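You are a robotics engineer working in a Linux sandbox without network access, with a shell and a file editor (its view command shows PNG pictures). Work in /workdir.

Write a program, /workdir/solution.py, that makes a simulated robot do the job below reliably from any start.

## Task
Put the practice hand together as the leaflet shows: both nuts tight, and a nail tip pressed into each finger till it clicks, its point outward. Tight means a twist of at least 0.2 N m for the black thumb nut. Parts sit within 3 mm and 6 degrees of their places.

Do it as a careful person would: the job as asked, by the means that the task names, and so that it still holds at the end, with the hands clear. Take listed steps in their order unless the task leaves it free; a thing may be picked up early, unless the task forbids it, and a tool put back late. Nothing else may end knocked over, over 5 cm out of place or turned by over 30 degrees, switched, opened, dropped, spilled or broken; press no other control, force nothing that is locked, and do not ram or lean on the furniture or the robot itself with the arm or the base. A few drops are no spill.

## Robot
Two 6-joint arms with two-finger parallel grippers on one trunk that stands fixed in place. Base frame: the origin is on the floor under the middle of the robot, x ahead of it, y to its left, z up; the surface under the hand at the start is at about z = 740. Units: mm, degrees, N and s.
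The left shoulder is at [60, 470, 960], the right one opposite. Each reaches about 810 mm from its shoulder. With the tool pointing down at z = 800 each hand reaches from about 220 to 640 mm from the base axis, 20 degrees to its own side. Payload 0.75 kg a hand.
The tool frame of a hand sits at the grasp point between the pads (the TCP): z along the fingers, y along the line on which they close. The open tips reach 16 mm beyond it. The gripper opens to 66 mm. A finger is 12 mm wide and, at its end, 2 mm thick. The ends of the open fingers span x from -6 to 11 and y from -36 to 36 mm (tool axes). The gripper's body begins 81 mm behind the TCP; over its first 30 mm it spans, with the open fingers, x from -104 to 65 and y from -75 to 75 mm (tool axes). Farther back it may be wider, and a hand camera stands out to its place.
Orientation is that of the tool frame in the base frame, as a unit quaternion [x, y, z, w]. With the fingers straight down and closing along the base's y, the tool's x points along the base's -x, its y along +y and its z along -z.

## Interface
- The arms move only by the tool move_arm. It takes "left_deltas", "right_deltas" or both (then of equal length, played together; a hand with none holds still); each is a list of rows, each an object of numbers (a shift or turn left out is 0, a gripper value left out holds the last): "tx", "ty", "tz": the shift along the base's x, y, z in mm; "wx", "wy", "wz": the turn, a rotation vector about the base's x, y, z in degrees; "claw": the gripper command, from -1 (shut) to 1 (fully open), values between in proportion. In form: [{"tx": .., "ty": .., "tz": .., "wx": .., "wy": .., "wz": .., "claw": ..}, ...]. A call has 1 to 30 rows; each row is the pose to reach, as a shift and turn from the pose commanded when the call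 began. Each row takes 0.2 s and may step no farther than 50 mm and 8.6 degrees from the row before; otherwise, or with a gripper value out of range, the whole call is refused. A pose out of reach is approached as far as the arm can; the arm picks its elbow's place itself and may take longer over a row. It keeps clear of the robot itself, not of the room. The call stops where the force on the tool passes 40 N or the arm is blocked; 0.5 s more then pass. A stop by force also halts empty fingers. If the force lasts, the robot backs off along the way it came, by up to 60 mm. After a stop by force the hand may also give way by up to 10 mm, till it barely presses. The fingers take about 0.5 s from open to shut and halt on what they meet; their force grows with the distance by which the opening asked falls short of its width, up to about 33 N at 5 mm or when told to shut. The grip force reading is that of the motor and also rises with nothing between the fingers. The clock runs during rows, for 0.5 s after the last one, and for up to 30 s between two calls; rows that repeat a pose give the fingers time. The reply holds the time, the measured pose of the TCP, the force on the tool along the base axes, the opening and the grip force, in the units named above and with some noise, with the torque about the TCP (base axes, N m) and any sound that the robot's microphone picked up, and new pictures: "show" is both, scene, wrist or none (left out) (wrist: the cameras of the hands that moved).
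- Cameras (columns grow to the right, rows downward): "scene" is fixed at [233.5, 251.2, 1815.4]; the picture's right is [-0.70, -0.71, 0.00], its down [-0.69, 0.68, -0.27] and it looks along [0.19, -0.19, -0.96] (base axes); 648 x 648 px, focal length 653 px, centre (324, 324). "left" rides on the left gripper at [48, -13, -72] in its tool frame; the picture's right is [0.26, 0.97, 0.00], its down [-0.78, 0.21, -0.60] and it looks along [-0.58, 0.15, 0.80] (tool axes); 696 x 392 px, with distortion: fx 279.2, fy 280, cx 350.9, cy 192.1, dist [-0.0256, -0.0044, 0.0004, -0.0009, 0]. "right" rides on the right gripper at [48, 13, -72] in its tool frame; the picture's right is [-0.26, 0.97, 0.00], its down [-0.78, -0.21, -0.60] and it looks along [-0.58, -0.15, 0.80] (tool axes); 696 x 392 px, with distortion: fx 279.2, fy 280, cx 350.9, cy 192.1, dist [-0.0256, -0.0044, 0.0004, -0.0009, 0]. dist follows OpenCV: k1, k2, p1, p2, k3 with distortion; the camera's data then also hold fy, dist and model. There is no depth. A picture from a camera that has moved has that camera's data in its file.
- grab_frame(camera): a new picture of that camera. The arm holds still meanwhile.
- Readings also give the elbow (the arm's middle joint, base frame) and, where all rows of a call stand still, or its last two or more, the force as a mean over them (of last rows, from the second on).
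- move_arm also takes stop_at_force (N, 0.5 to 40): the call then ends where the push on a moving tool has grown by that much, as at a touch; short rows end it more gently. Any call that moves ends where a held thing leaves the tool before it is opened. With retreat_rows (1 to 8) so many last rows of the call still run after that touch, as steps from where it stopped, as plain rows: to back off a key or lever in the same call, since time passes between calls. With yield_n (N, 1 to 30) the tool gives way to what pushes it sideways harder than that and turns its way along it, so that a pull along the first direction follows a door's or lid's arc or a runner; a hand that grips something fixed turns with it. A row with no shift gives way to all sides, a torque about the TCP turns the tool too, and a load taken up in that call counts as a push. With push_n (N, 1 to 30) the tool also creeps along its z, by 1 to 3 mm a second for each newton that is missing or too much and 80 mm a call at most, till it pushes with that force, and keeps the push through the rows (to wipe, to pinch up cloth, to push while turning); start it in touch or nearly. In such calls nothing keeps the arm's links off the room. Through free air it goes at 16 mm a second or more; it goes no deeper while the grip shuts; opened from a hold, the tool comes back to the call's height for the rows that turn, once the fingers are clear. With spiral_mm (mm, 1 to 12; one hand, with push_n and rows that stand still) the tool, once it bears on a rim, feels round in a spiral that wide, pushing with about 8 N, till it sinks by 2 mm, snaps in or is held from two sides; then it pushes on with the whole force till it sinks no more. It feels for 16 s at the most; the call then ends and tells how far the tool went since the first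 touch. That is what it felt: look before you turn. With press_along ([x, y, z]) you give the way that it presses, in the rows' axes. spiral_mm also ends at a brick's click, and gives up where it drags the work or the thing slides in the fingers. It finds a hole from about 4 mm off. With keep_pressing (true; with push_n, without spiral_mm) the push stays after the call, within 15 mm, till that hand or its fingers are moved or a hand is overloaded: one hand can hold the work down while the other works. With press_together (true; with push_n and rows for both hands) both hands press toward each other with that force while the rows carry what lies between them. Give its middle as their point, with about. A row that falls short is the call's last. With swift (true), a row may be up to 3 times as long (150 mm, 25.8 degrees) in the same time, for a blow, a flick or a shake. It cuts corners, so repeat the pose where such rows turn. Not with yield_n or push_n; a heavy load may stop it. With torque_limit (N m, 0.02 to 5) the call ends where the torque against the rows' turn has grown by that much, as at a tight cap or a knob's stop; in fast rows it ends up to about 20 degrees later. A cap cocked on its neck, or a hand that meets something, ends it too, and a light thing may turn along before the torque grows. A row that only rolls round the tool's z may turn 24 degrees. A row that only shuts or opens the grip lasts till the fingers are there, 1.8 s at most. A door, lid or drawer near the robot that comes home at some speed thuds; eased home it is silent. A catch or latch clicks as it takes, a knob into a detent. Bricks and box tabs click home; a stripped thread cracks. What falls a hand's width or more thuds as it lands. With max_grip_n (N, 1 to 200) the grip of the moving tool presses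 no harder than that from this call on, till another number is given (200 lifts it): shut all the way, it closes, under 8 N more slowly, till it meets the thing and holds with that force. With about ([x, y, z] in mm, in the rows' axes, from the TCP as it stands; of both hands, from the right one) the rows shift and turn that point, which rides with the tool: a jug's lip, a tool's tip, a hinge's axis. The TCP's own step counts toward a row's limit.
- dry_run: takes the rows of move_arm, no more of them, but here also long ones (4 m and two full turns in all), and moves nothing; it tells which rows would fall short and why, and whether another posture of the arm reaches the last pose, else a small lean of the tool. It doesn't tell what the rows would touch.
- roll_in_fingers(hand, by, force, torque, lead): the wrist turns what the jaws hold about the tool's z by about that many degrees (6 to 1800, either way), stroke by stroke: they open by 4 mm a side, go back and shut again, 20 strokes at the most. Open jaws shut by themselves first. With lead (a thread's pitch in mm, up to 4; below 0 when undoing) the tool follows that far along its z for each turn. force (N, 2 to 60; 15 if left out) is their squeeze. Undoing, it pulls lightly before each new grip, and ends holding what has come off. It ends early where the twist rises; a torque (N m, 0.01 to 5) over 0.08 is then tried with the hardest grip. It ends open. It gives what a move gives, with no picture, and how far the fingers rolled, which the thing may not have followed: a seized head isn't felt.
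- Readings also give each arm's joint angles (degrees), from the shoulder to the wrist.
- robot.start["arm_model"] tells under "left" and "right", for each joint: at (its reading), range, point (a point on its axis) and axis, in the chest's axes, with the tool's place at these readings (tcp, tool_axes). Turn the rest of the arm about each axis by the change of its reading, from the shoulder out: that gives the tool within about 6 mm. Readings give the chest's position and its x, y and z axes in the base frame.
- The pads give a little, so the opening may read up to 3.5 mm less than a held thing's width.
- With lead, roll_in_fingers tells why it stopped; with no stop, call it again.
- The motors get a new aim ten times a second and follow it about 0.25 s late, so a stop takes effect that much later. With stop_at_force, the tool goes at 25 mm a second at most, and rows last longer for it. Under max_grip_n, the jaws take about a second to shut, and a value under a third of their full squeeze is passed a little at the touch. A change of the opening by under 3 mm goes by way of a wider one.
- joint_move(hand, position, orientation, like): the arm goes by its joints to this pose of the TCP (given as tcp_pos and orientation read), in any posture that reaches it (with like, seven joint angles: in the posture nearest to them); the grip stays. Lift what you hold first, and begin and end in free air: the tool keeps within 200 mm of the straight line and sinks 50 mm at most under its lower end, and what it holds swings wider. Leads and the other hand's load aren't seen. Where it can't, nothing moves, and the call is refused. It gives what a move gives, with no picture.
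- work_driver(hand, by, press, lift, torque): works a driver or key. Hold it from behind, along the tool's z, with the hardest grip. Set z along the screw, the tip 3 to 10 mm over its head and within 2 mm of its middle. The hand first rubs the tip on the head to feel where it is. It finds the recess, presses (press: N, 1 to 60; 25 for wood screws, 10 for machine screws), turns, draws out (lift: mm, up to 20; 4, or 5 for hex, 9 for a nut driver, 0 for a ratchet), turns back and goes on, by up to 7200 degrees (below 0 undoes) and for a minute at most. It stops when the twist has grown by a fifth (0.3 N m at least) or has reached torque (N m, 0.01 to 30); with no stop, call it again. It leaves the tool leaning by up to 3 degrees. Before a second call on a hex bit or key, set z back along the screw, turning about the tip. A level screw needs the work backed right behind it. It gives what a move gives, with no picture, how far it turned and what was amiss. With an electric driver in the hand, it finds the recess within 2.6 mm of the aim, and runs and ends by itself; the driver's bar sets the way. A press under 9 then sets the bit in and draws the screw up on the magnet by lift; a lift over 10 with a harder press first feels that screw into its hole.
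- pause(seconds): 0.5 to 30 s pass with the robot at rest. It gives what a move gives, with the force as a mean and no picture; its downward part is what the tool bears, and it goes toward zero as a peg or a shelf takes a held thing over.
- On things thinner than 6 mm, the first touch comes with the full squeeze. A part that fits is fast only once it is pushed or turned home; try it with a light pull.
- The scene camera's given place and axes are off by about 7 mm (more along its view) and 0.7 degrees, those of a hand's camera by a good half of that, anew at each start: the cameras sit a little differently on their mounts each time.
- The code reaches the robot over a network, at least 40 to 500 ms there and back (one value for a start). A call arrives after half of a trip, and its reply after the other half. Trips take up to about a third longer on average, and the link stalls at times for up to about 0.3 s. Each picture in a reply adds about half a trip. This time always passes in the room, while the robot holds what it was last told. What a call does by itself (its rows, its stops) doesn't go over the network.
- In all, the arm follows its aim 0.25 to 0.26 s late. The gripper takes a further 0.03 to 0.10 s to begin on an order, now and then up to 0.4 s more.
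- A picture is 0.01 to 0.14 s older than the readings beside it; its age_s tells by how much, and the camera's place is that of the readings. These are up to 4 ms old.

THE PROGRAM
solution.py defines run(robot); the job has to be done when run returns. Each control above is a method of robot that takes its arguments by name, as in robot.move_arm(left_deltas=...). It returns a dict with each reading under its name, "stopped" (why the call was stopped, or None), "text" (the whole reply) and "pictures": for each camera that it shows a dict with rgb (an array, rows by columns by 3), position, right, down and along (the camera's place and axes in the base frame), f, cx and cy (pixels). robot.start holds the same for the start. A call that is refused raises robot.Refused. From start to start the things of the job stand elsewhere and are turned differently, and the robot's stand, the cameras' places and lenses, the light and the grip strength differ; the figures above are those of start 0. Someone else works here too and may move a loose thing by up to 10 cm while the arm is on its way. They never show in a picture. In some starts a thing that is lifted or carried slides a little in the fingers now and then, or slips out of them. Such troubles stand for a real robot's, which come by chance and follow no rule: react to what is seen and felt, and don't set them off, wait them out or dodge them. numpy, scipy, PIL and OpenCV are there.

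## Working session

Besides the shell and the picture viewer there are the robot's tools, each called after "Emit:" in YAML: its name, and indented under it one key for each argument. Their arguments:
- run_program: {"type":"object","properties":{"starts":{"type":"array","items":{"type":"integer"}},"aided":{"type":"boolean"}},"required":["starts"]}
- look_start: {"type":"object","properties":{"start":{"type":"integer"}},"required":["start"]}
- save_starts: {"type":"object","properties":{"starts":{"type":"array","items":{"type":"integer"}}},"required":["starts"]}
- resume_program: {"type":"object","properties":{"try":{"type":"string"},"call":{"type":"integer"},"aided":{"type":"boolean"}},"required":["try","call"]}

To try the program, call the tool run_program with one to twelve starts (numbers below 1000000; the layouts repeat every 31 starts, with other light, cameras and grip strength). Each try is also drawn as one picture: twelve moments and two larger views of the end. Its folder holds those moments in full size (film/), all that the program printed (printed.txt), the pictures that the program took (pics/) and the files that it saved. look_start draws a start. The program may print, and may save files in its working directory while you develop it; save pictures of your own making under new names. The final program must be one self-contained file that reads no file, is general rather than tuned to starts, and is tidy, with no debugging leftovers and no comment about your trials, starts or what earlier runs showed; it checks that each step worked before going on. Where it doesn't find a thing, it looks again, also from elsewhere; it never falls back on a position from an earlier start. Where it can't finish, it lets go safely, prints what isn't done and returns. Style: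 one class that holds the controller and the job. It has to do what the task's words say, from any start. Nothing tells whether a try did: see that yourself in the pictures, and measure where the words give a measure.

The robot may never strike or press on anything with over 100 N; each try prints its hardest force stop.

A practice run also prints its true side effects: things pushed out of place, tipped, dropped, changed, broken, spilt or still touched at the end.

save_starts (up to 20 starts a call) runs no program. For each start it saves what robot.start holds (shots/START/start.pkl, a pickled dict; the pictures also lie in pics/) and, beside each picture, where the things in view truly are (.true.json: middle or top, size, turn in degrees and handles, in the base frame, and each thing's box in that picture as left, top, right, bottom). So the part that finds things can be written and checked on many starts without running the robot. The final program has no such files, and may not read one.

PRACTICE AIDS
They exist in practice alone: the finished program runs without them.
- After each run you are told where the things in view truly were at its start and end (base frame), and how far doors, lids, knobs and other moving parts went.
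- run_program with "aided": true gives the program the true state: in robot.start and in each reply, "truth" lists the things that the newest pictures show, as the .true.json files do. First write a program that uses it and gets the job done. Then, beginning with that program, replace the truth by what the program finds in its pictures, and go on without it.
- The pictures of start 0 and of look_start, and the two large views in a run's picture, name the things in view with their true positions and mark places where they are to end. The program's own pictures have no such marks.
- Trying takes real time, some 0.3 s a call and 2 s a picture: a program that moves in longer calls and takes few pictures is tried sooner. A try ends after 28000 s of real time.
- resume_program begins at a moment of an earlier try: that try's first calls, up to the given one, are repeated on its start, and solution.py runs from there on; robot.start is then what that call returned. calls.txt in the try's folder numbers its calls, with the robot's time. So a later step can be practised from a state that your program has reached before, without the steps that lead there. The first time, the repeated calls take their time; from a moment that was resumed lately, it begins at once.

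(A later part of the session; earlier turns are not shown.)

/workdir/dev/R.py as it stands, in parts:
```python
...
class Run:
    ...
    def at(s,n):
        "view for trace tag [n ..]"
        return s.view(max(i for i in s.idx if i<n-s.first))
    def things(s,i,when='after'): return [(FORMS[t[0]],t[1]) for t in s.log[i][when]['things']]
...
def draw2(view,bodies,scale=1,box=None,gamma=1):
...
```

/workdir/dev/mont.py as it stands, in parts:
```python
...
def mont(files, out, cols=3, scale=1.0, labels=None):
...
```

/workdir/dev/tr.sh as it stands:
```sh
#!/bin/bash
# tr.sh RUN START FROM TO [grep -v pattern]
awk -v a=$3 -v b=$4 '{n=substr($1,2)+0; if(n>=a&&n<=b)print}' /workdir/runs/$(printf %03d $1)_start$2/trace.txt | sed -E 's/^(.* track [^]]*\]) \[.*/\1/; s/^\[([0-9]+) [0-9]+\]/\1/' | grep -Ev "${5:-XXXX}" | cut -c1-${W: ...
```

Emit:
run_program:
  starts: [3,4,6,9,10,11,12,13,14,38,46,32]

```text
start 3: the program ran to its end; ended at 659 s after 318 calls; force stops 23, the hardest at 44 N; side effects: none; picture: runs/026_start3/film.png
truly, at the start (base frame, mm): hand rest middle [471.0, 40.0, 784.0], turned -90.0 degrees; round riser middle [297.0, 370.0, 749.0], turned 129.0 degrees; round riser middle [310.0, 244.0, 753.0], turned 142.0 degrees; finger bolster middle [409.0, 418.0, 760.0], turned -84.0 degrees; palm shell middle [526.0, 221.0, 755.0], turned -90.0 degrees; practice thumb middle [313.0, -102.0, 754.0], turned -65.0 degrees; medium practice finger middle [596.0, -99.0, 755.0], turned 73.0 degrees; long practice finger middle [606.0, -349.0, 755.0], turned 177.0 degrees; medium practice finger middle [323.0, -358.0, 755.0], turned -39.0 degrees; short practice finger middle [564.0, -217.0, 755.0], turned -146.0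 degrees; domed hand shell middle [522.0, 408.0, 753.0], turned -165.0 degrees; black thumb nut middle [402.0, -447.0, 746.0], turned -58.0 degrees; black thumb nut middle [319.0, -38.0, 752.0], turned -131.0 degrees; red nail tip middle [419.0, -115.0, 757.0], turned -90.0 degrees; red nail tip middle [419.0, -165.0, 757.0], turned -90.0 degrees; red nail tip middle [420.0, -215.0, 757.0], turned -90.0 degrees
truly, at the end (base frame, mm): hand rest middle [394.0, 58.0, 784.0], turned -14.0 degrees; round riser middle [426.0, 146.0, 767.0], turned 117.0 degrees; round riser middle [410.0, 82.0, 767.0], turned 112.0 degrees; finger bolster middle [385.0, -24.0, 772.0], turned 166.0 degrees; palm shell middle [418.0, 283.0, 755.0], turned -119.0 degrees; practice thumb middle [312.0, -102.0, 754.0], turned -65.0 degrees; medium practice finger middle [596.0, -98.0, 755.0], turned 73.0 degrees; long practice finger middle [606.0, -349.0, 755.0], turned 177.0 degrees; medium practice finger middle [323.0, -359.0, 755.0], turned -39.0 degrees; short practice finger middle [563.0, -217.0, 755.0], turned -146.0 degrees; domed hand shell middle [521.0, 408.0, 753.0], turned -165.0 degrees; black thumb nut middle [402.0, -447.0, 746.0], turned -58.0 degrees; black thumb nut middle [345.0, -166.0, 752.0], turned -133.0 degrees; red nail tip middle [418.0, -115.0, 757.0], turned -90.0 degrees; red nail tip middle [419.0, -165.0, 757.0], turned -90.0 degrees; red nail tip middle [419.0, -215.0, 757.0], turned -90.0 degrees
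Not done: fit the palm shell, and the 15 steps after it.
wall 705 cpu 58

start 4: the program ran to its end; ended at 693 s after 390 calls; force stops 0; side effects: none; picture: runs/026_start4/film.png
truly, at the start (base frame, mm): hand rest middle [477.0, 42.0, 784.0], turned -93.0 degrees; round riser middle [444.0, 218.0, 755.0], turned -102.0 degrees; round riser middle [270.0, 116.0, 749.0], turned -67.0 degrees; finger bolster middle [370.0, 362.0, 760.0], turned -125.0 degrees; palm shell middle [542.0, 219.0, 755.0], turned -93.0 degrees; practice thumb middle [324.0, -151.0, 755.0], turned -2.0 degrees; medium practice finger middle [552.0, -113.0, 755.0], turned -71.0 degrees; long practice finger middle [454.0, -361.0, 753.0], turned 98.0 degrees; medium practice finger middle [339.0, -249.0, 755.0], turned 50.0 degrees; short practice finger middle [322.0, -379.0, 749.0], turned -104.0 degrees; domed hand shell middle [489.0, 404.0, 753.0], turned 178.0 degrees; black thumb nut middle [593.0, -327.0, 752.0], turned 57.0 degrees; black thumb nut middle [490.0, -269.0, 752.0], turned 4.0 degrees; red nail tip middle [418.0, -111.0, 757.0], turned -93.0 degrees; red nail tip middle [415.0, -160.0, 757.0], turned -93.0 degrees; red nail tip middle [413.0, -210.0, 757.0], turned -93.0 degrees
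truly, at the end (base frame, mm): hand rest middle [396.0, 61.0, 784.0], turned -3.0 degrees; finger bolster middle [401.0, -21.0, 772.0], turned -3.0 degrees; palm shell middle [408.0, 106.0, 785.0], turned -4.0 degrees; practice thumb middle [348.0, 82.0, 795.0], turned -52.0 degrees; medium practice finger middle [415.0, 9.0, 795.0], turned 0.0 degrees; long practice finger middle [386.0, 5.0, 795.0], turned -9.0 degrees; medium practice finger middle [361.0, 14.0, 795.0], turned -17.0 degrees; short practice finger middle [322.0, -379.0, 749.0], turned -104.0 degrees; domed hand shell middle [489.0, 403.0, 753.0], turned 178.0 degrees; black thumb nut middle [593.0, -327.0, 752.0], turned 57.0 degrees; black thumb nut middle [489.0, -269.0, 752.0], turned 4.0 degrees; red nail tip middle [417.0, -111.0, 757.0], turned -93.0 degrees; red nail tip middle [415.0, -161.0, 757.0], turned -93.0 degrees; red nail tip middle [413.0, -211.0, 757.0], turned -93.0 degrees; red nail tip middle [411.0, -260.0, 757.0], turned -93.0 degrees; red nail tip middle [409.0, -310.0, 757.0], turned -93.0 degrees
Not done: fit the ring finger, and the 11 steps after it.
wall 756 cpu 64

start 6: the program ran to its end; ended at 1412 s after 830 calls; force stops 0; side effects: none; picture: runs/026_start6/film.png
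truly, at the start (base frame, mm): hand rest middle [461.0, 25.0, 784.0], turned -90.0 degrees; round riser middle [340.0, 155.0, 755.0], turned 59.0 degrees; round riser middle [319.0, 211.0, 755.0], turned -169.0 degrees; finger bolster middle [335.0, 403.0, 760.0], turned -50.0 degrees; palm shell middle [517.0, 205.0, 755.0], turned -90.0 degrees; practice thumb middle [587.0, -241.0, 755.0], turned 3.0 degrees; medium practice finger middle [522.0, -130.0, 755.0], turned -90.0 degrees; long practice finger middle [469.0, -439.0, 749.0], turned -144.0 degrees; medium practice finger middle [450.0, -93.0, 755.0], turned 95.0 degrees; short practice finger middle [279.0, -238.0, 749.0], turned 154.0 degrees; domed hand shell middle [512.0, 420.0, 752.0], turned -111.0 degrees; black thumb nut middle [345.0, -353.0, 752.0], turned -42.0 degrees; black thumb nut middle [342.0, -122.0, 752.0], turned 129.0 degrees; red nail tip middle [408.0, -130.0, 757.0], turned -90.0 degrees; red nail tip middle [408.0, -180.0, 757.0], turned -90.0 degrees; red nail tip middle [408.0, -230.0, 757.0], turned -90.0 degrees
truly, at the end (base frame, mm): hand rest middle [385.0, 42.0, 784.0], turned 0.0 degrees; round riser middle [395.0, 135.0, 767.0], turned 45.0 degrees; finger bolster middle [394.0, -40.0, 772.0], turned 180.0 degrees; palm shell middle [395.0, 88.0, 785.0], turned -1.0 degrees; practice thumb middle [335.0, 61.0, 795.0], turned -49.0 degrees; medium practice finger middle [352.0, -7.0, 795.0], turned -14.0 degrees; long practice finger middle [380.0, -14.0, 795.0], turned -4.0 degrees; medium practice finger middle [405.0, -8.0, 795.0], turned 1.0 degrees; short practice finger middle [434.0, -1.0, 795.0], turned 15.0 degrees; domed hand shell middle [395.0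, 89.0, 801.0], turned 0.0 degrees; black thumb nut middle [395.0, 69.0, 815.0], turned 11.0 degrees; black thumb nut middle [395.0, 135.0, 815.0], turned 46.0 degrees; red nail tip middle [443.0, -33.0, 796.0], turned 17.0 degrees; red nail tip middle [406.0, -48.0, 796.0], turned 1.0 degrees; red nail tip middle [376.0, -59.0, 797.0], turned -5.0 degrees; red nail tip middle [342.0, -45.0, 797.0], turned -15.0 degrees
The practice hand is put together.
wall 1580 cpu 68

start 9: the program ran to its end; ended at 1051 s after 515 calls; force stops 0; side effects: none; picture: runs/026_start9/film.png
truly, at the start (base frame, mm): hand rest middle [461.0, 25.0, 784.0], turned -90.0 degrees; round riser middle [296.0, 178.0, 752.0], turned -112.0 degrees; round riser middle [284.0, 31.0, 749.0], turned 111.0 degrees; finger bolster middle [404.0, 393.0, 760.0], turned 119.0 degrees; palm shell middle [562.0, 193.0, 755.0], turned -72.0 degrees; practice thumb middle [562.0, -114.0, 755.0], turned -108.0 degrees; medium practice finger middle [331.0, -148.0, 755.0], turned 114.0 degrees; long practice finger middle [456.0, -413.0, 749.0], turned -84.0 degrees; medium practice finger middle [322.0, -364.0, 755.0], turned 42.0 degrees; short practice finger middle [617.0, -242.0, 749.0], turned -179.0 degrees; domed hand shell middle [568.0, 397.0, 753.0], turned -62.0 degrees; black thumb nut middle [530.0, -170.0, 752.0], turned 27.0 degrees; black thumb nut middle [341.0, -208.0, 752.0], turned 69.0 degrees; red nail tip middle [408.0, -130.0, 757.0], turned -90.0 degrees; red nail tip middle [408.0, -180.0, 757.0], turned -90.0 degrees; red nail tip middle [408.0, -230.0, 757.0], turned -90.0 degrees
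truly, at the end (base frame, mm): hand rest middle [416.0, 42.0, 784.0], turned -13.0 degrees; finger bolster middle [408.0, -40.0, 772.0], turned -13.0 degrees; palm shell middle [436.0, 86.0, 785.0], turned -14.0 degrees; practice thumb middle [371.0, 73.0, 795.0], turned -62.0 degrees; medium practice finger middle [429.0, -11.0, 795.0], turned -6.0 degrees; long practice finger middle [399.0, -11.0, 795.0], turned -17.0 degrees; medium practice finger middle [374.0, 3.0, 795.0], turned -26.0 degrees; short practice finger middle [456.0, -10.0, 795.0], turned 4.0 degrees; domed hand shell middle [435.0, 86.0, 801.0], turned -13.0 degrees; black thumb nut middle [438.0, 121.0, 818.0], turned 25.0 degrees; black thumb nut middle [341.0, -208.0, 752.0], turned 69.0 degrees; red nail tip middle [408.0, -130.0, 757.0], turned -90.0 degrees; red nail tip middle [408.0, -180.0, 757.0], turned -90.0 degrees; red nail tip middle [408.0, -230.0, 757.0], turned -90.0 degrees; red nail tip middle [408.0, -280.0, 757.0], turned -90.0 degrees; red nail tip middle [408.0, -330.0, 757.0], turned -90.0 degrees
Not done: fit the rear nut, and the 8 steps after it.
wall 1026 cpu 78

start 10: the program ran to its end; ended at 1487 s after 883 calls; force stops 0; side effects: none; picture: runs/026_start10/film.png
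truly, at the start (base frame, mm): hand rest middle [507.0, 0.0, 784.0], turned -87.0 degrees; round riser middle [284.0, 195.0, 749.0], turned 45.0 degrees; round riser middle [272.0, 8.0, 749.0], turned 87.0 degrees; finger bolster middle [329.0, 392.0, 760.0], turned 81.0 degrees; palm shell middle [498.0, 219.0, 755.0], turned -116.0 degrees; practice thumb middle [472.0, -355.0, 755.0], turned -137.0 degrees; medium practice finger middle [522.0, -130.0, 755.0], turned -90.0 degrees; long practice finger middle [311.0, -369.0, 755.0], turned 175.0 degrees; medium practice finger middle [612.0, -290.0, 755.0], turned -81.0 degrees; short practice finger middle [603.0, -383.0, 749.0], turned -78.0 degrees; domed hand shell middle [474.0, 381.0, 753.0], turned 180.0 degrees; black thumb nut middle [303.0, -84.0, 750.0], turned -58.0 degrees; black thumb nut middle [462.0, -256.0, 752.0], turned -7.0 degrees; red nail tip middle [408.0, -130.0, 757.0], turned -90.0 degrees; red nail tip middle [408.0, -180.0, 757.0], turned -90.0 degrees; red nail tip middle [408.0, -230.0, 757.0], turned -90.0 degrees
truly, at the end (base frame, mm): hand rest middle [384.0, 55.0, 784.0], turned -19.0 degrees; finger bolster middle [368.0, -26.0, 772.0], turned -19.0 degrees; palm shell middle [408.0, 95.0, 785.0], turned -20.0 degrees; practice thumb middle [343.0, 88.0, 795.0], turned -67.0 degrees; medium practice finger middle [338.0, 19.0, 795.0], turned -31.0 degrees; long practice finger middle [358.0, 5.0, 795.0], turned -28.0 degrees; medium practice finger middle [391.0, 0.0, 795.0], turned -11.0 degrees; short practice finger middle [419.0, -3.0, 795.0], turned 0.0 degrees; domed hand shell middle [408.0, 95.0, 801.0], turned -19.0 degrees; black thumb nut middle [424.0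, 140.0, 815.0], turned 81.0 degrees; black thumb nut middle [402.0, 77.0, 815.0], turned -61.0 degrees; red nail tip middle [317.0, -15.0, 797.0], turned -33.0 degrees; red nail tip middle [336.0, -35.0, 796.0], turned -30.0 degrees; red nail tip middle [394.0, -50.0, 791.0], turned 132.0 degrees; red nail tip middle [300.0, -60.0, 748.0], turned -107.0 degrees; red nail tip middle [311.0, 75.0, 797.0], turned -67.0 degrees
Not done: fit the nail of the ring finger, and the 1 steps after it.
wall 1756 cpu 71

start 11: the program ran to its end; ended at 723 s after 397 calls; force stops 0; side effects: none; picture: runs/026_start11/film.png
truly, at the start (base frame, mm): hand rest middle [461.0, 25.0, 784.0], turned -90.0 degrees; round riser middle [285.0, 201.0, 749.0], turned 105.0 degrees; round riser middle [527.0, 485.0, 749.0], turned -147.0 degrees; finger bolster middle [364.0, 382.0, 760.0], turned -36.0 degrees; palm shell middle [554.0, 204.0, 755.0], turned 67.0 degrees; practice thumb middle [600.0, -154.0, 755.0], turned -64.0 degrees; medium practice finger middle [328.0, -128.0, 755.0], turned 88.0 degrees; long practice finger middle [617.0, -346.0, 753.0], turned -158.0 degrees; medium practice finger middle [484.0, -162.0, 755.0], turned 54.0 degrees; short practice finger middle [455.0, -90.0, 755.0], turned 92.0 degrees; domed hand shell middle [517.0, 340.0, 753.0], turned -90.0 degrees; black thumb nut middle [332.0, 149.0, 752.0], turned 21.0 degrees; black thumb nut middle [333.0, -339.0, 752.0], turned -95.0 degrees; red nail tip middle [408.0, -130.0, 757.0], turned -90.0 degrees; red nail tip middle [408.0, -180.0, 757.0], turned -90.0 degrees; red nail tip middle [408.0, -230.0, 757.0], turned -90.0 degrees
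truly, at the end (base frame, mm): hand rest middle [410.0, 58.0, 784.0], turned -6.0 degrees; finger bolster middle [412.0, -24.0, 772.0], turned 174.0 degrees; palm shell middle [424.0, 103.0, 785.0], turned -5.0 degrees; practice thumb middle [362.0, 81.0, 795.0], turned -56.0 degrees; medium practice finger middle [373.0, 12.0, 795.0], turned -21.0 degrees; long practice finger middle [617.0, -357.0, 753.0], turned -5.0 degrees; medium practice finger middle [484.0, -162.0, 755.0], turned 54.0 degrees; short practice finger middle [455.0, -90.0, 755.0], turned 92.0 degrees; domed hand shell middle [517.0, 340.0, 753.0], turned -90.0 degrees; black thumb nut middle [332.0, 270.0, 752.0], turned 21.0 degrees; black thumb nut middle [333.0, -339.0, 752.0], turned -95.0 degrees; red nail tip middle [408.0, -130.0, 757.0], turned -90.0 degrees; red nail tip middle [408.0, -180.0, 757.0], turned -90.0 degrees; red nail tip middle [408.0, -230.0, 757.0], turned -90.0 degrees; red nail tip middle [408.0, -280.0, 757.0], turned -90.0 degrees; red nail tip middle [408.0, -330.0, 757.0], turned -90.0 degrees
Not done: fit the middle finger, and the 12 steps after it.
wall 719 cpu 68

start 12: the program ran to its end; ended at 991 s after 587 calls; force stops 0; side effects: none; picture: runs/026_start12/film.png
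truly, at the start (base frame, mm): hand rest middle [523.0, -42.0, 784.0], turned -89.0 degrees; round riser middle [328.0, -28.0, 749.0], turned -4.0 degrees; round riser middle [426.0, -178.0, 755.0], turned 88.0 degrees; finger bolster middle [400.0, 314.0, 760.0], turned 46.0 degrees; palm shell middle [514.0, 146.0, 755.0], turned -82.0 degrees; practice thumb middle [414.0, -271.0, 755.0], turned -154.0 degrees; medium practice finger middle [589.0, -175.0, 755.0], turned -110.0 degrees; long practice finger middle [450.0, -483.0, 749.0], turned 59.0 degrees; medium practice finger middle [645.0, -366.0, 755.0], turned -135.0 degrees; short practice finger middle [526.0, -288.0, 755.0], turned 16.0 degrees; domed hand shell middle [567.0, 348.0, 753.0], turned -36.0 degrees; black thumb nut middle [320.0, -104.0, 746.0], turned 85.0 degrees; black thumb nut middle [349.0, -164.0, 746.0], turned -45.0 degrees; red nail tip middle [473.0, -198.0, 757.0], turned -89.0 degrees; red nail tip middle [474.0, -248.0, 757.0], turned -89.0 degrees; red nail tip middle [475.0, -298.0, 757.0], turned -89.0 degrees
truly, at the end (base frame, mm): hand rest middle [427.0, -68.0, 784.0], turned -33.0 degrees; finger bolster middle [391.0, -142.0, 772.0], turned -33.0 degrees; palm shell middle [460.0, -35.0, 785.0], turned -33.0 degrees; practice thumb middle [395.0, -24.0, 795.0], turned -85.0 degrees; medium practice finger middle [419.0, -123.0, 795.0], turned -30.0 degrees; long practice finger middle [392.0, -112.0, 795.0], turned -40.0 degrees; medium practice finger middle [374.0, -92.0, 795.0], turned -47.0 degrees; short practice finger middle [446.0, -131.0, 795.0], turned -19.0 degrees; domed hand shell middle [566.0, 196.0, 753.0], turned -118.0 degrees; black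 thumb nut middle [302.0, -147.0, 746.0], turned 81.0 degrees; black thumb nut middle [345.0, -174.0, 746.0], turned -55.0 degrees; red nail tip middle [473.0, -198.0, 757.0], turned -89.0 degrees; red nail tip middle [474.0, -248.0, 757.0], turned -89.0 degrees; red nail tip middle [475.0, -298.0, 757.0], turned -89.0 degrees; red nail tip middle [476.0, -348.0, 757.0], turned -89.0 degrees; red nail tip middle [477.0, -398.0, 757.0], turned -89.0 degrees
Not done: fit the domed shell, and the 9 steps after it.
wall 1037 cpu 63

start 13: the program ran to its end; ended at 827 s after 391 calls; force stops 0; side effects: none; picture: runs/026_start13/film.png
truly, at the start (base frame, mm): hand rest middle [461.0, 25.0, 784.0], turned -90.0 degrees; round riser middle [279.0, 274.0, 749.0], turned -85.0 degrees; round riser middle [333.0, 231.0, 755.0], turned -4.0 degrees; finger bolster middle [327.0, 364.0, 760.0], turned 167.0 degrees; palm shell middle [517.0, 205.0, 755.0], turned -90.0 degrees; practice thumb middle [536.0, -138.0, 755.0], turned -75.0 degrees; medium practice finger middle [282.0, 11.0, 752.0], turned -41.0 degrees; long practice finger middle [517.0, -337.0, 755.0], turned 84.0 degrees; medium practice finger middle [591.0, -203.0, 755.0], turned -105.0 degrees; short practice finger middle [359.0, -387.0, 753.0], turned -180.0 degrees; domed hand shell middle [522.0, 383.0, 753.0], turned 80.0 degrees; black thumb nut middle [283.0, -220.0, 746.0], turned 113.0 degrees; black thumb nut middle [545.0, -423.0, 746.0], turned -115.0 degrees; red nail tip middle [408.0, -130.0, 757.0], turned -90.0 degrees; red nail tip middle [408.0, -180.0, 757.0], turned -90.0 degrees; red nail tip middle [408.0, -230.0, 757.0], turned -90.0 degrees
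truly, at the end (base frame, mm): hand rest middle [368.0, 45.0, 784.0], turned -25.0 degrees; finger bolster middle [342.0, -33.0, 772.0], turned -25.0 degrees; palm shell middle [396.0, 82.0, 785.0], turned -26.0 degrees; practice thumb middle [331.0, 82.0, 795.0], turned -73.0 degrees; medium practice finger middle [527.0, -457.0, 747.0], turned 111.0 degrees; long practice finger middle [340.0, -4.0, 795.0], turned -28.0 degrees; medium practice finger middle [318.0, 14.0, 795.0], turned -38.0 degrees; short practice finger middle [359.0, -387.0, 753.0], turned 180.0 degrees; domed hand shell middle [521.0, 383.0, 753.0], turned 80.0 degrees; black thumb nut middle [283.0, -220.0, 746.0], turned 113.0 degrees; black thumb nut middle [545.0, -423.0, 746.0], turned -115.0 degrees; red nail tip middle [408.0, -130.0, 757.0], turned -90.0 degrees; red nail tip middle [408.0, -180.0, 757.0], turned -90.0 degrees; red nail tip middle [408.0, -230.0, 757.0], turned -90.0 degrees; red nail tip middle [408.0, -280.0, 757.0], turned -90.0 degrees; red nail tip middle [408.0, -330.0, 757.0], turned -90.0 degrees
Not done: fit the ring finger, and the 11 steps after it.
wall 773 cpu 73

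start 14: the program ran to its end; ended at 1139 s after 569 calls; force stops 0; side effects: none; picture: runs/026_start14/film.png
truly, at the start (base frame, mm): hand rest middle [461.0, -25.0, 784.0], turned -90.0 degrees; round riser middle [506.0, 228.0, 755.0], turned 179.0 degrees; round riser middle [396.0, 367.0, 753.0], turned -117.0 degrees; finger bolster middle [296.0, 237.0, 759.0], turned 78.0 degrees; palm shell middle [517.0, 155.0, 755.0], turned -90.0 degrees; practice thumb middle [524.0, -498.0, 749.0], turned -73.0 degrees; medium practice finger middle [603.0, -403.0, 755.0], turned -76.0 degrees; long practice finger middle [285.0, -194.0, 749.0], turned -9.0 degrees; medium practice finger middle [591.0, -316.0, 755.0], turned -134.0 degrees; short practice finger middle [491.0, -325.0, 755.0], turned 59.0 degrees; domed hand shell middle [538.0, 372.0, 752.0], turned 57.0 degrees; black thumb nut middle [298.0, 82.0, 747.0], turned -43.0 degrees; black thumb nut middle [369.0, -469.0, 746.0], turned -10.0 degrees; red nail tip middle [408.0, -180.0, 757.0], turned -90.0 degrees; red nail tip middle [408.0, -230.0, 757.0], turned -90.0 degrees; red nail tip middle [408.0, -280.0, 757.0], turned -90.0 degrees
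truly, at the end (base frame, mm): hand rest middle [387.0, -15.0, 784.0], turned -12.0 degrees; round riser middle [415.0, 75.0, 767.0], turned 161.0 degrees; finger bolster middle [379.0, -96.0, 772.0], turned -12.0 degrees; palm shell middle [405.0, 28.0, 785.0], turned -13.0 degrees; practice thumb middle [342.0, 14.0, 795.0], turned -61.0 degrees; medium practice finger middle [345.0, -56.0, 795.0], turned -24.0 degrees; long practice finger middle [371.0, -69.0, 795.0], turned -14.0 degrees; medium practice finger middle [397.0, -68.0, 795.0], turned -10.0 degrees; short practice finger middle [427.0, -67.0, 795.0], turned 5.0 degrees; domed hand shell middle [405.0, 28.0, 801.0], turned -11.0 degrees; black thumb nut middle [298.0, 82.0, 747.0], turned -43.0 degrees; black thumb nut middle [369.0, -469.0, 746.0], turned -10.0 degrees; red nail tip middle [408.0, -180.0, 757.0], turned -90.0 degrees; red nail tip middle [408.0, -230.0, 757.0], turned -90.0 degrees; red nail tip middle [408.0, -380.0, 757.0], turned -90.0 degrees; folded purple t-shirt middle [572.0, 758.0, 769.0], turned -89.0 degrees
Not done: fit the rear nut, and the 8 steps after it.
wall 1062 cpu 76

start 38: the program ran to its end; ended at 1225 s after 660 calls; force stops 0; side effects: none; picture: runs/026_start38/film.png
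truly, at the start (base frame, mm): hand rest middle [424.0, 37.0, 784.0], turned 83.0 degrees; round riser middle [370.0, 244.0, 755.0], turned 20.0 degrees; round riser middle [430.0, 304.0, 755.0], turned 171.0 degrees; finger bolster middle [344.0, 377.0, 760.0], turned -10.0 degrees; palm shell middle [566.0, 214.0, 755.0], turned 84.0 degrees; practice thumb middle [419.0, -467.0, 749.0], turned 128.0 degrees; medium practice finger middle [576.0, -444.0, 749.0], turned 148.0 degrees; long practice finger middle [324.0, -244.0, 755.0], turned -121.0 degrees; medium practice finger middle [334.0, -326.0, 755.0], turned -116.0 degrees; short practice finger middle [593.0, -128.0, 755.0], turned -156.0 degrees; domed hand shell middle [561.0, 384.0, 753.0], turned -98.0 degrees; black thumb nut middle [571.0, -282.0, 752.0], turned -151.0 degrees; black thumb nut middle [644.0, -214.0, 746.0], turned -45.0 degrees; red nail tip middle [408.0, -130.0, 757.0], turned -90.0 degrees; red nail tip middle [408.0, -180.0, 757.0], turned -90.0 degrees; red nail tip middle [408.0, -230.0, 757.0], turned -90.0 degrees
truly, at the end (base frame, mm): hand rest middle [355.0, 15.0, 784.0], turned 7.0 degrees; round riser middle [353.0, 109.0, 767.0], turned 164.0 degrees; finger bolster middle [375.0, -65.0, 772.0], turned -173.0 degrees; palm shell middle [359.0, 61.0, 785.0], turned 8.0 degrees; practice thumb middle [303.0, 27.0, 795.0], turned -43.0 degrees; medium practice finger middle [385.0, -32.0, 795.0], turned 10.0 degrees; long practice finger middle [359.0, -41.0, 795.0], turned 3.0 degrees; medium practice finger middle [331.0, -38.0, 795.0], turned -7.0 degrees; short practice finger middle [413.0, -20.0, 795.0], turned 24.0 degrees; domed hand shell middle [381.0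, 244.0, 753.0], turned 93.0 degrees; black thumb nut middle [571.0, -282.0, 752.0], turned -151.0 degrees; black thumb nut middle [644.0, -214.0, 746.0], turned -45.0 degrees; red nail tip middle [408.0, -130.0, 757.0], turned -90.0 degrees; red nail tip middle [408.0, -180.0, 757.0], turned -90.0 degrees; red nail tip middle [408.0, -230.0, 757.0], turned -90.0 degrees; red nail tip middle [408.0, -280.0, 757.0], turned -90.0 degrees
Not done: fit the domed shell, and the 9 steps after it.
wall 1133 cpu 112

start 46: the program ran to its end; ended at 1928 s after 997 calls; force stops 1, the hardest at 40 N; side effects: none; picture: runs/026_start46/film.png
truly, at the start (base frame, mm): hand rest middle [511.0, -25.0, 784.0], turned -90.0 degrees; round riser middle [317.0, 10.0, 749.0], turned -146.0 degrees; round riser middle [438.0, 170.0, 755.0], turned -60.0 degrees; finger bolster middle [367.0, 305.0, 760.0], turned 139.0 degrees; palm shell middle [567.0, 155.0, 755.0], turned -90.0 degrees; practice thumb middle [481.0, -488.0, 749.0], turned -23.0 degrees; medium practice finger middle [633.0, -495.0, 749.0], turned -6.0 degrees; long practice finger middle [351.0, -432.0, 750.0], turned 44.0 degrees; medium practice finger middle [332.0, -89.0, 749.0], turned -22.0 degrees; short practice finger middle [371.0, -182.0, 755.0], turned -108.0 degrees; domed hand shell middle [584.0, 330.0, 753.0], turned -22.0 degrees; black thumb nut middle [652.0, -152.0, 752.0], turned -30.0 degrees; red nail tip middle [458.0, -180.0, 757.0], turned -90.0 degrees; red nail tip middle [458.0, -230.0, 757.0], turned -90.0 degrees; red nail tip middle [458.0, -280.0, 757.0], turned -90.0 degrees; red nail tip middle [458.0, -330.0, 757.0], turned -90.0 degrees
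truly, at the end (base frame, mm): hand rest middle [412.0, 11.0, 784.0], turned -19.0 degrees; finger bolster middle [395.0, -69.0, 772.0], turned -19.0 degrees; palm shell middle [437.0, 52.0, 785.0], turned -19.0 degrees; practice thumb middle [371.0, 45.0, 795.0], turned -68.0 degrees; medium practice finger middle [418.0, -43.0, 795.0], turned -15.0 degrees; long practice finger middle [389.0, -40.0, 795.0], turned -24.0 degrees; medium practice finger middle [367.0, -25.0, 795.0], turned -31.0 degrees; short practice finger middle [447.0, -45.0, 795.0], turned -3.0 degrees; domed hand shell middle [437.0, 51.0, 801.0], turned -19.0 degrees; black thumb nut middle [453.0, 95.0, 815.0], turned -26.0 degrees; black thumb nut middle [431.0, 33.0, 815.0], turned 13.0 degrees; red nail tip middle [445.0, -79.0, 796.0], turned -4.0 degrees; red nail tip middle [407.0, -82.0, 796.0], turned -15.0 degrees; red nail tip middle [370.0, -81.0, 797.0], turned -24.0 degrees; red nail tip middle [339.0, 32.0, 796.0], turned -70.0 degrees; red nail tip middle [346.0, -59.0, 797.0], turned -32.0 degrees
The practice hand is put together.
wall 1895 cpu 106

start 32: the program ran to its end; ended at 1088 s after 539 calls; force stops 0; side effects: none; picture: runs/026_start32/film.png
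truly, at the start (base frame, mm): hand rest middle [461.0, 25.0, 784.0], turned -90.0 degrees; round riser middle [283.0, 150.0, 749.0], turned -149.0 degrees; round riser middle [283.0, 284.0, 749.0], turned 110.0 degrees; finger bolster middle [421.0, 246.0, 760.0], turned 96.0 degrees; palm shell middle [538.0, 247.0, 755.0], turned 91.0 degrees; practice thumb middle [491.0, -247.0, 755.0], turned 73.0 degrees; medium practice finger middle [556.0, -110.0, 755.0], turned 60.0 degrees; long practice finger middle [556.0, -359.0, 755.0], turned -16.0 degrees; medium practice finger middle [621.0, -231.0, 749.0], turned -8.0 degrees; short practice finger middle [513.0, -184.0, 755.0], turned 63.0 degrees; domed hand shell middle [504.0, 420.0, 752.0], turned -134.0 degrees; black thumb nut middle [483.0, -99.0, 752.0], turned -98.0 degrees; black thumb nut middle [284.0, -126.0, 746.0], turned -131.0 degrees; red nail tip middle [408.0, -130.0, 757.0], turned -90.0 degrees; red nail tip middle [408.0, -180.0, 757.0], turned -90.0 degrees; red nail tip middle [408.0, -230.0, 757.0], turned -90.0 degrees
truly, at the end (base frame, mm): hand rest middle [373.0, -20.0, 784.0], turned -46.0 degrees; finger bolster middle [321.0, -84.0, 772.0], turned 134.0 degrees; palm shell middle [412.0, 4.0, 785.0], turned -46.0 degrees; practice thumb middle [351.0, 26.0, 795.0], turned -93.0 degrees; medium practice finger middle [354.0, -72.0, 795.0], turned -42.0 degrees; long practice finger middle [329.0, -56.0, 795.0], turned -51.0 degrees; medium practice finger middle [315.0, -32.0, 795.0], turned -61.0 degrees; short practice finger middle [379.0, -87.0, 795.0], turned -29.0 degrees; domed hand shell middle [434.0, 240.0, 753.0], turned -122.0 degrees; black thumb nut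 middle [483.0, -99.0, 752.0], turned -98.0 degrees; black thumb nut middle [284.0, -126.0, 746.0], turned -131.0 degrees; red nail tip middle [408.0, -131.0, 757.0], turned -90.0 degrees; red nail tip middle [408.0, -181.0, 757.0], turned -90.0 degrees; red nail tip middle [408.0, -231.0, 757.0], turned -90.0 degrees; red nail tip middle [408.0, -281.0, 757.0], turned -90.0 degrees; red nail tip middle [408.0, -331.0, 757.0], turned -90.0 degrees
Not done: fit the domed shell, and the 9 steps after it.
wall 1125 cpu 57
```

```bash
cd /workdir/dev; cat > tb.sh <<'EOF'
#!/bin/bash
# troubles per start
for d in /workdir/runs/$(printf %03d $1)_start*; do echo "${d##*_start}: $(grep -E 'TROUBLE' $d/trace.txt | sed -E 's/^\[([0-9]+) [0-9]+\] TROUBLE (the )?/\1 /' | cut -c1-60 | awk '{n=$1; $1=""; if($0==l)c++; else {if(l!="")printf "%s%s%s; ",f,l,(c>1?" x"c:""); l=$0;c=1;f=n}} END{printf "%s%s%s",f,l,(c>1?" x"c:"")}')"; done
EOF
bash tb.sh 26
```

```text
10: 394 an arm fell short of its pose x2; 404 stopped in row 10 (left hand): the arm was blocked (hand; 411 an arm fell short of its pose; 683 nail is not on its seat; 727 jaws missed the nail; 786 nail is not on its seat; 803 jaws did not get round the nail x8
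11: 181 riser slipped out of the jaws; 353 long finger slipped out of the jaws; 372 jaws missed the long finger; 376 long finger is not where it was; 384 long finger is out of reach x6
12: 222 bolster slipped out of the jaws; 425 domed shell has shifted in the jaws x8; 583 dome slipped out of the jaws
13: 253 thumb slipped out of the jaws; 295 medium finger is not where it was; 313 medium finger slipped out of the jaws; 372 medium finger is out of reach x9
14: 377 stopped in row 17 (left hand): the arm was blocked; the; 397 domed shell has shifted in the jaws; 423 rest is not where it was; 449 domed shell has shifted in the jaws; 485 nut is not where it was x9
3: 263 palm shell has shifted in the jaws; 264 stopped in row 22 (left hand): the force on the tool pas; 266 stopped in row 8 (left hand): the force on the tool pass x22
32: 385 domed shell has shifted in the jaws x9
38: 373 dome slipped out of the jaws; 441 no dome is to be found x3; 593 domed shell has shifted in the jaws; 594 dome slipped out of the jaws; 614 domed shell has shifted in the jaws x3
4: 143 riser is not where it was; 362 medium finger is not on its seat; 372 medium finger is out of reach x8
46: 72 short finger does not lie as it was put down; 350 long finger is not where it was; 434 short finger is not where it was; 594 stopped in row 3 (left hand): the held thing left the to; 637 stopped in row 1 (left hand): the held thing left the to; 852 stopped in row 1 (right hand): the force on the tool pas
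6: 213 riser is not where it was; 568 stopped in row 1 (left hand): the held thing left the to
9: 427 nut is not on its seat; 439 nut is not where it was x8
```

```bash
cd /workdir/dev; bash tr.sh 26 32 368 405; echo; bash tr.sh 26 3 245 270; echo;  bash tr.sh 26 12 408 428
```

```text
369 track short finger 0.75 132 [0.08 0.09 -0.18 0.12 -0.02 -0.03]
369 in [-0.05 0.52 0.4] [0.16 -0.05 -0.03] [5.7 7.6 -1.] 12.2
369 seated [-0.05 0.52 0.4]
374 track rest 0.89 139 [-0.19 -0.18 -0.09 -0. 0.08 0.04]
374 final 0.86 [-0.13 0.54 -0.02 -0.2 -0.61 0.61]
374 MOVE domed shell 0.2 left [-40. 0. 5.] [0. 0. 180.] [415.2 72.2 793.3 -118.9 0.1] 
377 track dome 0.94 150 [0.24 0.05 -0.56 -0.27 0.41 -0.09]
381 approach [3.3 -1.7 -7.3] [0.9 -0.4 -1.8] [0.3 -0.7 -0.2] [0.1 -0. 0.]
382 closed 58.9 22.0 [-0.23 0.05 0.19 -0.16 0.02 0.37]
385 track dome 0.25 140 [6.51 3.46 -0.75 0.63 -0.96 10.83]
385 TROUBLE the domed shell has shifted in the jaws
387 track dome 0.89 141 [2.3 -0.77 -4.42 -4.64 -6.09 -1.19]
393 track dome 0.94 155 [-0.09 0.04 -0.38 0.06 0.25 -0.14]
393 MOVE domed shell 0.6 left [-40. 0. 5.] [0. 0. 180.] [415.2 72.2 793.3 -118.9 0.1] 
395 track dome 0.95 154 [0.21 0.31 0.04 -0.03 -0.06 0.04]
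400 approach [2.3 0.5 -6.1] [0.7 -0. -2.] [0.1 -0.2 -2.] [0.3 -0.4 -0.9] [0. 0. 0.]
401 closed 58.5 22.4 [-0.23 -0.17 -0.81 0.08 0.08 0.16]
404 track dome 0.15 145 [0.75 -0.44 -0.91 0.77 -0.96 1.12]
404 TROUBLE the domed shell has shifted in the jaws

246 track bolster 0.99 208 [0.02 -0.27 -0.03 -0.57 0.19 0.01]
246 in [-1.25 0.28 3.64] [-0.4 0.39 0.26] [-1.2 1.3 1.] 47.6
247 seated [0.14 0.55 -0.38]
252 track rest 0.98 115 [0.23 -0.08 -0.01 -0. -0.01 -0.08]
252 final 0.99 [0.21 0.13 -1.01 -0.04 -0.16 -0.16]
252 MOVE palm shell 0.2 left [-40. 0. 5.5] [0. 0. 180.] [394.9 121.6 775.9 -103.9 0.] 
255 track palm 0.84 165 [0.15 -0.2 -0.19 -0.08 -0.08 0.05]
259 approach [2.4 -1.3 -7.5] [1.7 -1. -1.2] [-0.7 -0.8 -0.5] [0. 0.2 -0.1]
260 closed 58.4 21.5 [-1.91 -0.4 -0.28 0.02 0.33 -0.21]
263 track palm 0.04 155 [0.23 0.1 -0.17 0.18 -0.72 0.15]
263 TROUBLE the palm shell has shifted in the jaws
264 TEXT stops so far: 1, the hardest at 43 N
264 TROUBLE stopped in row 22 (left hand): the force on the tool passed its limit at 43 N (the readings are from after the stop); the commanded pose i
265 TEXT stops so far: 1, the hardest at 43 N
266 TEXT stops so far: 2, the hardest at 44 N
266 TROUBLE stopped in row 8 (left hand): the force on the tool passed its limit at 44 N (the readings are from after the stop); the commanded pose is
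267 TEXT stops so far: 2, the hardest at 44 N
268 TEXT stops so far: 3, the hardest at 44 N
268 TROUBLE stopped in row 8 (left hand): the force on the tool passed its limit at 44 N (the readings are from after the stop); the commanded pose is
269 TEXT stops so far: 3, the hardest at 44 N
270 TEXT stops so far: 4, the hardest at 44 N
270 TROUBLE stopped in row 8 (left hand): the force on the tool passed its limit at 44 N (the readings are from after the stop); the commanded pose is

408 track short finger 0.89 114 [-0.05 0.02 0.04 -0.03 -0.29 -0.09]
408 in [-1.17 -1.17 0.25] [-0.06 -0.34 -0.16] [-3.4 -3.9 2.] 11.8
408 seated [-1.17 -1.17 0.25]
413 track rest 0.9 103 [0.18 0.15 0.3 -0.04 0.04 -0.08]
413 final 0.85 [-1.55 -1.17 -0.07 0.14 0.19 -0.02]
413 MOVE domed shell 0.3 left [-40. 0. 5.] [0. 0. 180.] [457.6 74.9 793.9 -111.8 0.1] 
416 track dome 0.95 154 [0.09 -0.85 -0.25 -0.59 0.16 -0.03]
421 approach [-0.9 -0.4 -8.3] [-0.1 -0.5 -3.7] [-0. -0.5 -1.2] [-0.4 -0.5 -0.3] [0.2 0.5 -0.4]
422 closed 58.3 32.4 [-1.15 -0.43 0.05 0.19 0.73 -0.4]
425 track dome 0.27 142 [1.77 -1.52 -0.36 0.82 -0.05 3.92]
425 TROUBLE the domed shell has shifted in the jaws
427 track dome 0.9 136 [3.01 -0.71 -5.64 -5.17 -7.01 -2.32]
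```

```bash
cd /workdir/dev; python3 - <<'EOF'
from R import *
ims=[]
for st,ns in ((32,(385,387)),(3,(263,)),(12,(425,))):
    r=Run(26,st)
    for n in ns:
        v=r.at(n); ims.append(draw2(v,r.things(v.i),1))
mont(ims,'/workdir/v/a.png',2,1,[0,1,2,3])
EOF
for s in 4 6 9 10 11 13 14 38 46 32 12; do grep -hE -A4 "MOVE (domed|palm) shell" ../runs/026_start$s/trace.txt | grep -E "MOVE|closed" | sed -E 's/\[[0-9. -]+\] (relay)?$/\1/; s/closed ([0-9.]+ [0-9.]+).*/\1/; s/^\[[0-9 ]+\]//' | head -8 | tr '\n' ' '; echo; done
```

```text
 MOVE palm shell 0.3 left [-40. 0. 5.5] [16. -0. 179.]   58.5 24.9 
 MOVE palm shell 0.2 left [-40. 0. 5.5] [0. 0. 180.]   58.5 30.1  MOVE domed shell 0.2 left [-40. 0. 5.] [0. 0. 180.]   58.5 30.7 
 MOVE palm shell 0.2 left [-40. 0. 5.5] [0. 0. 180.]   58.5 28.0  MOVE domed shell 0.2 left [-40. 0. 5.] [0. 0. 180.]   58.5 28.5 
 MOVE palm shell 0.2 left [-40. 0. 5.5] [0. 0. 180.]   58.5 32.9  MOVE domed shell 0.2 left [-40. 0. 5.] [0. 0. 0.]   58.3 33.2 
 MOVE palm shell 0.1 left [-40. 0. 5.5] [0. 0. 0.]   58.8 21.9 
 MOVE palm shell 0.2 left [-40. 0. 5.5] [0. 0. 180.]   58.8 25.0 
 MOVE palm shell 0.2 left [-40. 0. 5.5] [0. 0. 180.]   58.5 29.6  MOVE domed shell 0.2 left [-40. 0. 5.] [0. 0. 0.]   58.5 29.6  MOVE domed shell 0.3 left [-40. 0. 5.] [0. -10. 0.]   MOVE domed shell 0.9 left [-40. 0. 5.] [0. 0. 0.]   MOVE domed shell 0.4 left [-40. 0. 5.] [0. -10. 0.]   MOVE domed shell 0.6 left [-40. 0. 5.] [0. 10. 0.]  
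 MOVE palm shell 0.1 left [-40. 0. 5.5] [0. 0. 0.]   58.7 21.0  MOVE domed shell 0.2 left [-40. 0. 5.] [0. 0. 180.]   58.7 21.2  MOVE domed shell 0.7 left [-40. 0. 5.] [0. -10. 0.]   58.0 20.7  MOVE domed shell 0.4 left [-40. 0. 5.] [0. 10. 0.]   58.5 21.2 
 MOVE palm shell 0.2 left [-40. 0. 5.5] [0. 0. 0.]   58.8 28.5  MOVE domed shell 0.3 left [-40. 0. 5.] [0. 0. 0.]   58.3 29.1 
 MOVE palm shell 0.1 left [-40. 0. 5.5] [0. 0. 0.]   58.9 22.4  MOVE domed shell 0.2 left [-40. 0. 5.] [0. 0. 180.]   58.9 22.0  MOVE domed shell 0.6 left [-40. 0. 5.] [0. 0. 180.]   58.5 22.4  MOVE domed shell 0.7 left [-40. 0. 5.] [0. 0. 180.]   58.9 22.2 
 MOVE palm shell 0.2 left [-40. 0. 5.5] [0. 0. 180.]   58.6 33.2  MOVE domed shell 0.3 left [-40. 0. 5.] [0. 0. 180.]   58.3 32.4  MOVE domed shell 0.3 left [-40. 0. 5.] [0. 0. 180.]   58.3 32.9  MOVE domed shell 0.8 left [-40. 0. 5.] [0. 0. 180.]   58.3 32.5 
```

View /workdir/v/a.png

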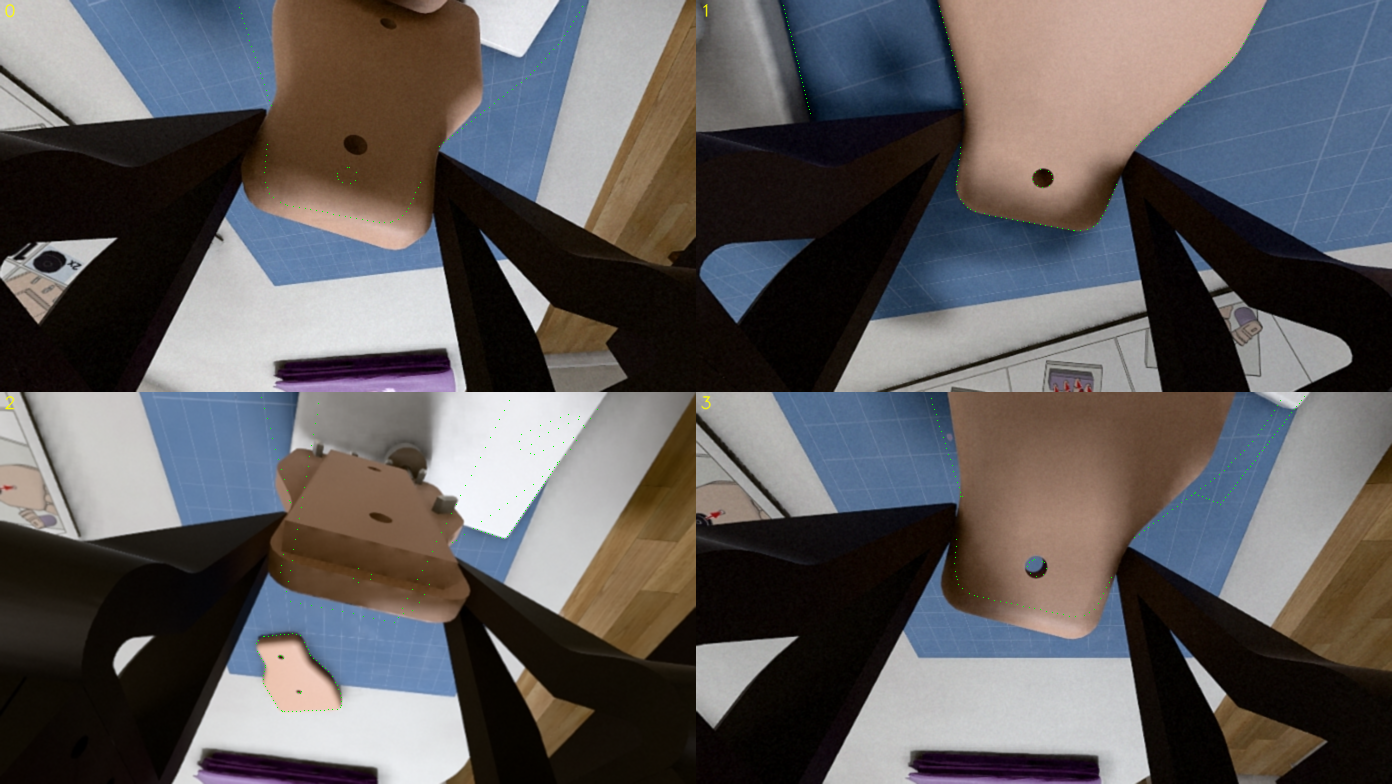

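```bash
cd /workdir/dev; grep -hE "TIGHT|probe|NOTE nut" ../runs/026_start{6,10,46}/trace.txt | cut -c1-330; for k in "front riser" "bolster" "rear nut" "thumb" "nail of the thumb"; do echo -n "$k: "; for s in 3 4 6 9 10 11 12 13 14 38 46 32; do grep -hE -A4 "MOVE $k" ../runs/026_start$s/trace.txt | grep closed | head -1| awk '{printf "%s/%s ",$4,$5}'; done; echo; done
```

```text
[545 964] TIGHT [0.14 0.36 0.53 0.47 0.15] 0.06 24.0 30.1
[597 1026] TIGHT [0.33 0.14 0.59 0.49 0.12] 0.03 23.2 29.6
[601 1031] NOTE nut [-1.73 1.81 -1.75]
[690 1206] TIGHT [0.44 0.68 0.48 0.14 0.33] 0.06 22.5 29.6
[694 1211] NOTE nut [0.51 1.84 -1.41]
[498 902] TIGHT [0.12 0.42 0.56 0.63 0.38] 0.08 24.7 33.2
[523 932] probe 0:-0.19 -2:-0.21 -4:-0.36 -6:-0.35 -8:-0.31 -12:-0.08 -16:-0.20 -20:-0.28 -24:-0.43 -27:-0.54 -31:-0.55 -29:0.25 -25:0.32 -22:0.40 -18:0.59 -14:0.57 -10:0.52 -6:0.31 -1:0.19 3:0.26 7:0.27 10:0.31 14:0.36 18:0.55 23:0.10
[527 936] NOTE nut [-0.82 0.33 1.82]
[623 1119] TIGHT [0.07 0.39 0.51 0.66 0.42] 0.07 24.7 33.5
[627 1124] NOTE nut [0.38 2.2 -1.68]
[622 1305] TIGHT [0.25 0.39 0.25 0.15 0.33] 0.08 23.0 29.5
[664 1362] TIGHT [0.27 0.51 0.38 0.26 0.43] 0.02 23.0 29.1
[668 1367] NOTE nut [-1.97 2.15 -0.66]
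[756 1560] TIGHT [0.5 0.19 0.2 -0.09] 0.08 20.6 29.3
[769 1577] TIGHT [0.58 0.47 0.13 0.29 0.07] 0.07 18.7 29.3
[783 1596] TIGHT [0.26 0.52 0.1 0.3 0.03] 0.08 19.4 29.0
[809 1630] TIGHT [0.24 0.51 0.14 0.3 -0.] 0.06 19.2 28.9
[814 1637] NOTE nut [-0.29 2.7 -0.53]
[839 1670] TIGHT [0.07 0.45 0.31 0.17 0.34] 0.09 23.0 29.3
[843 1676] NOTE nut [-2.87 3.08 -1.3]
front riser: 25.2/22.1 26.6/24.9 25.2/30.1 25.4/28.2 25.0/32.9 25.2/22.0 25.1/32.9 26.9/24.9 26.4/30.1 26.8/20.9 26.6/28.3 25.1/22.1 
bolster: 47.6/21.2 47.5/24.9 47.2/30.2 47.6/27.9 47.3/33.0 47.5/21.6 47.4/32.9 47.5/24.8 47.4/30.3 47.3/21.0 47.3/29.0 47.5/21.8 
rear nut: 24.5/29.9 24.2/28.2 24.7/28.7 
thumb: 12.2/24.9 12.0/30.0 12.1/27.8 11.9/33.4 12.0/22.1 11.8/32.6 12.0/25.3 12.0/30.1 12.1/20.3 12.0/29.3 12.2/22.1 
nail of the thumb: 12.5/30.2 
```

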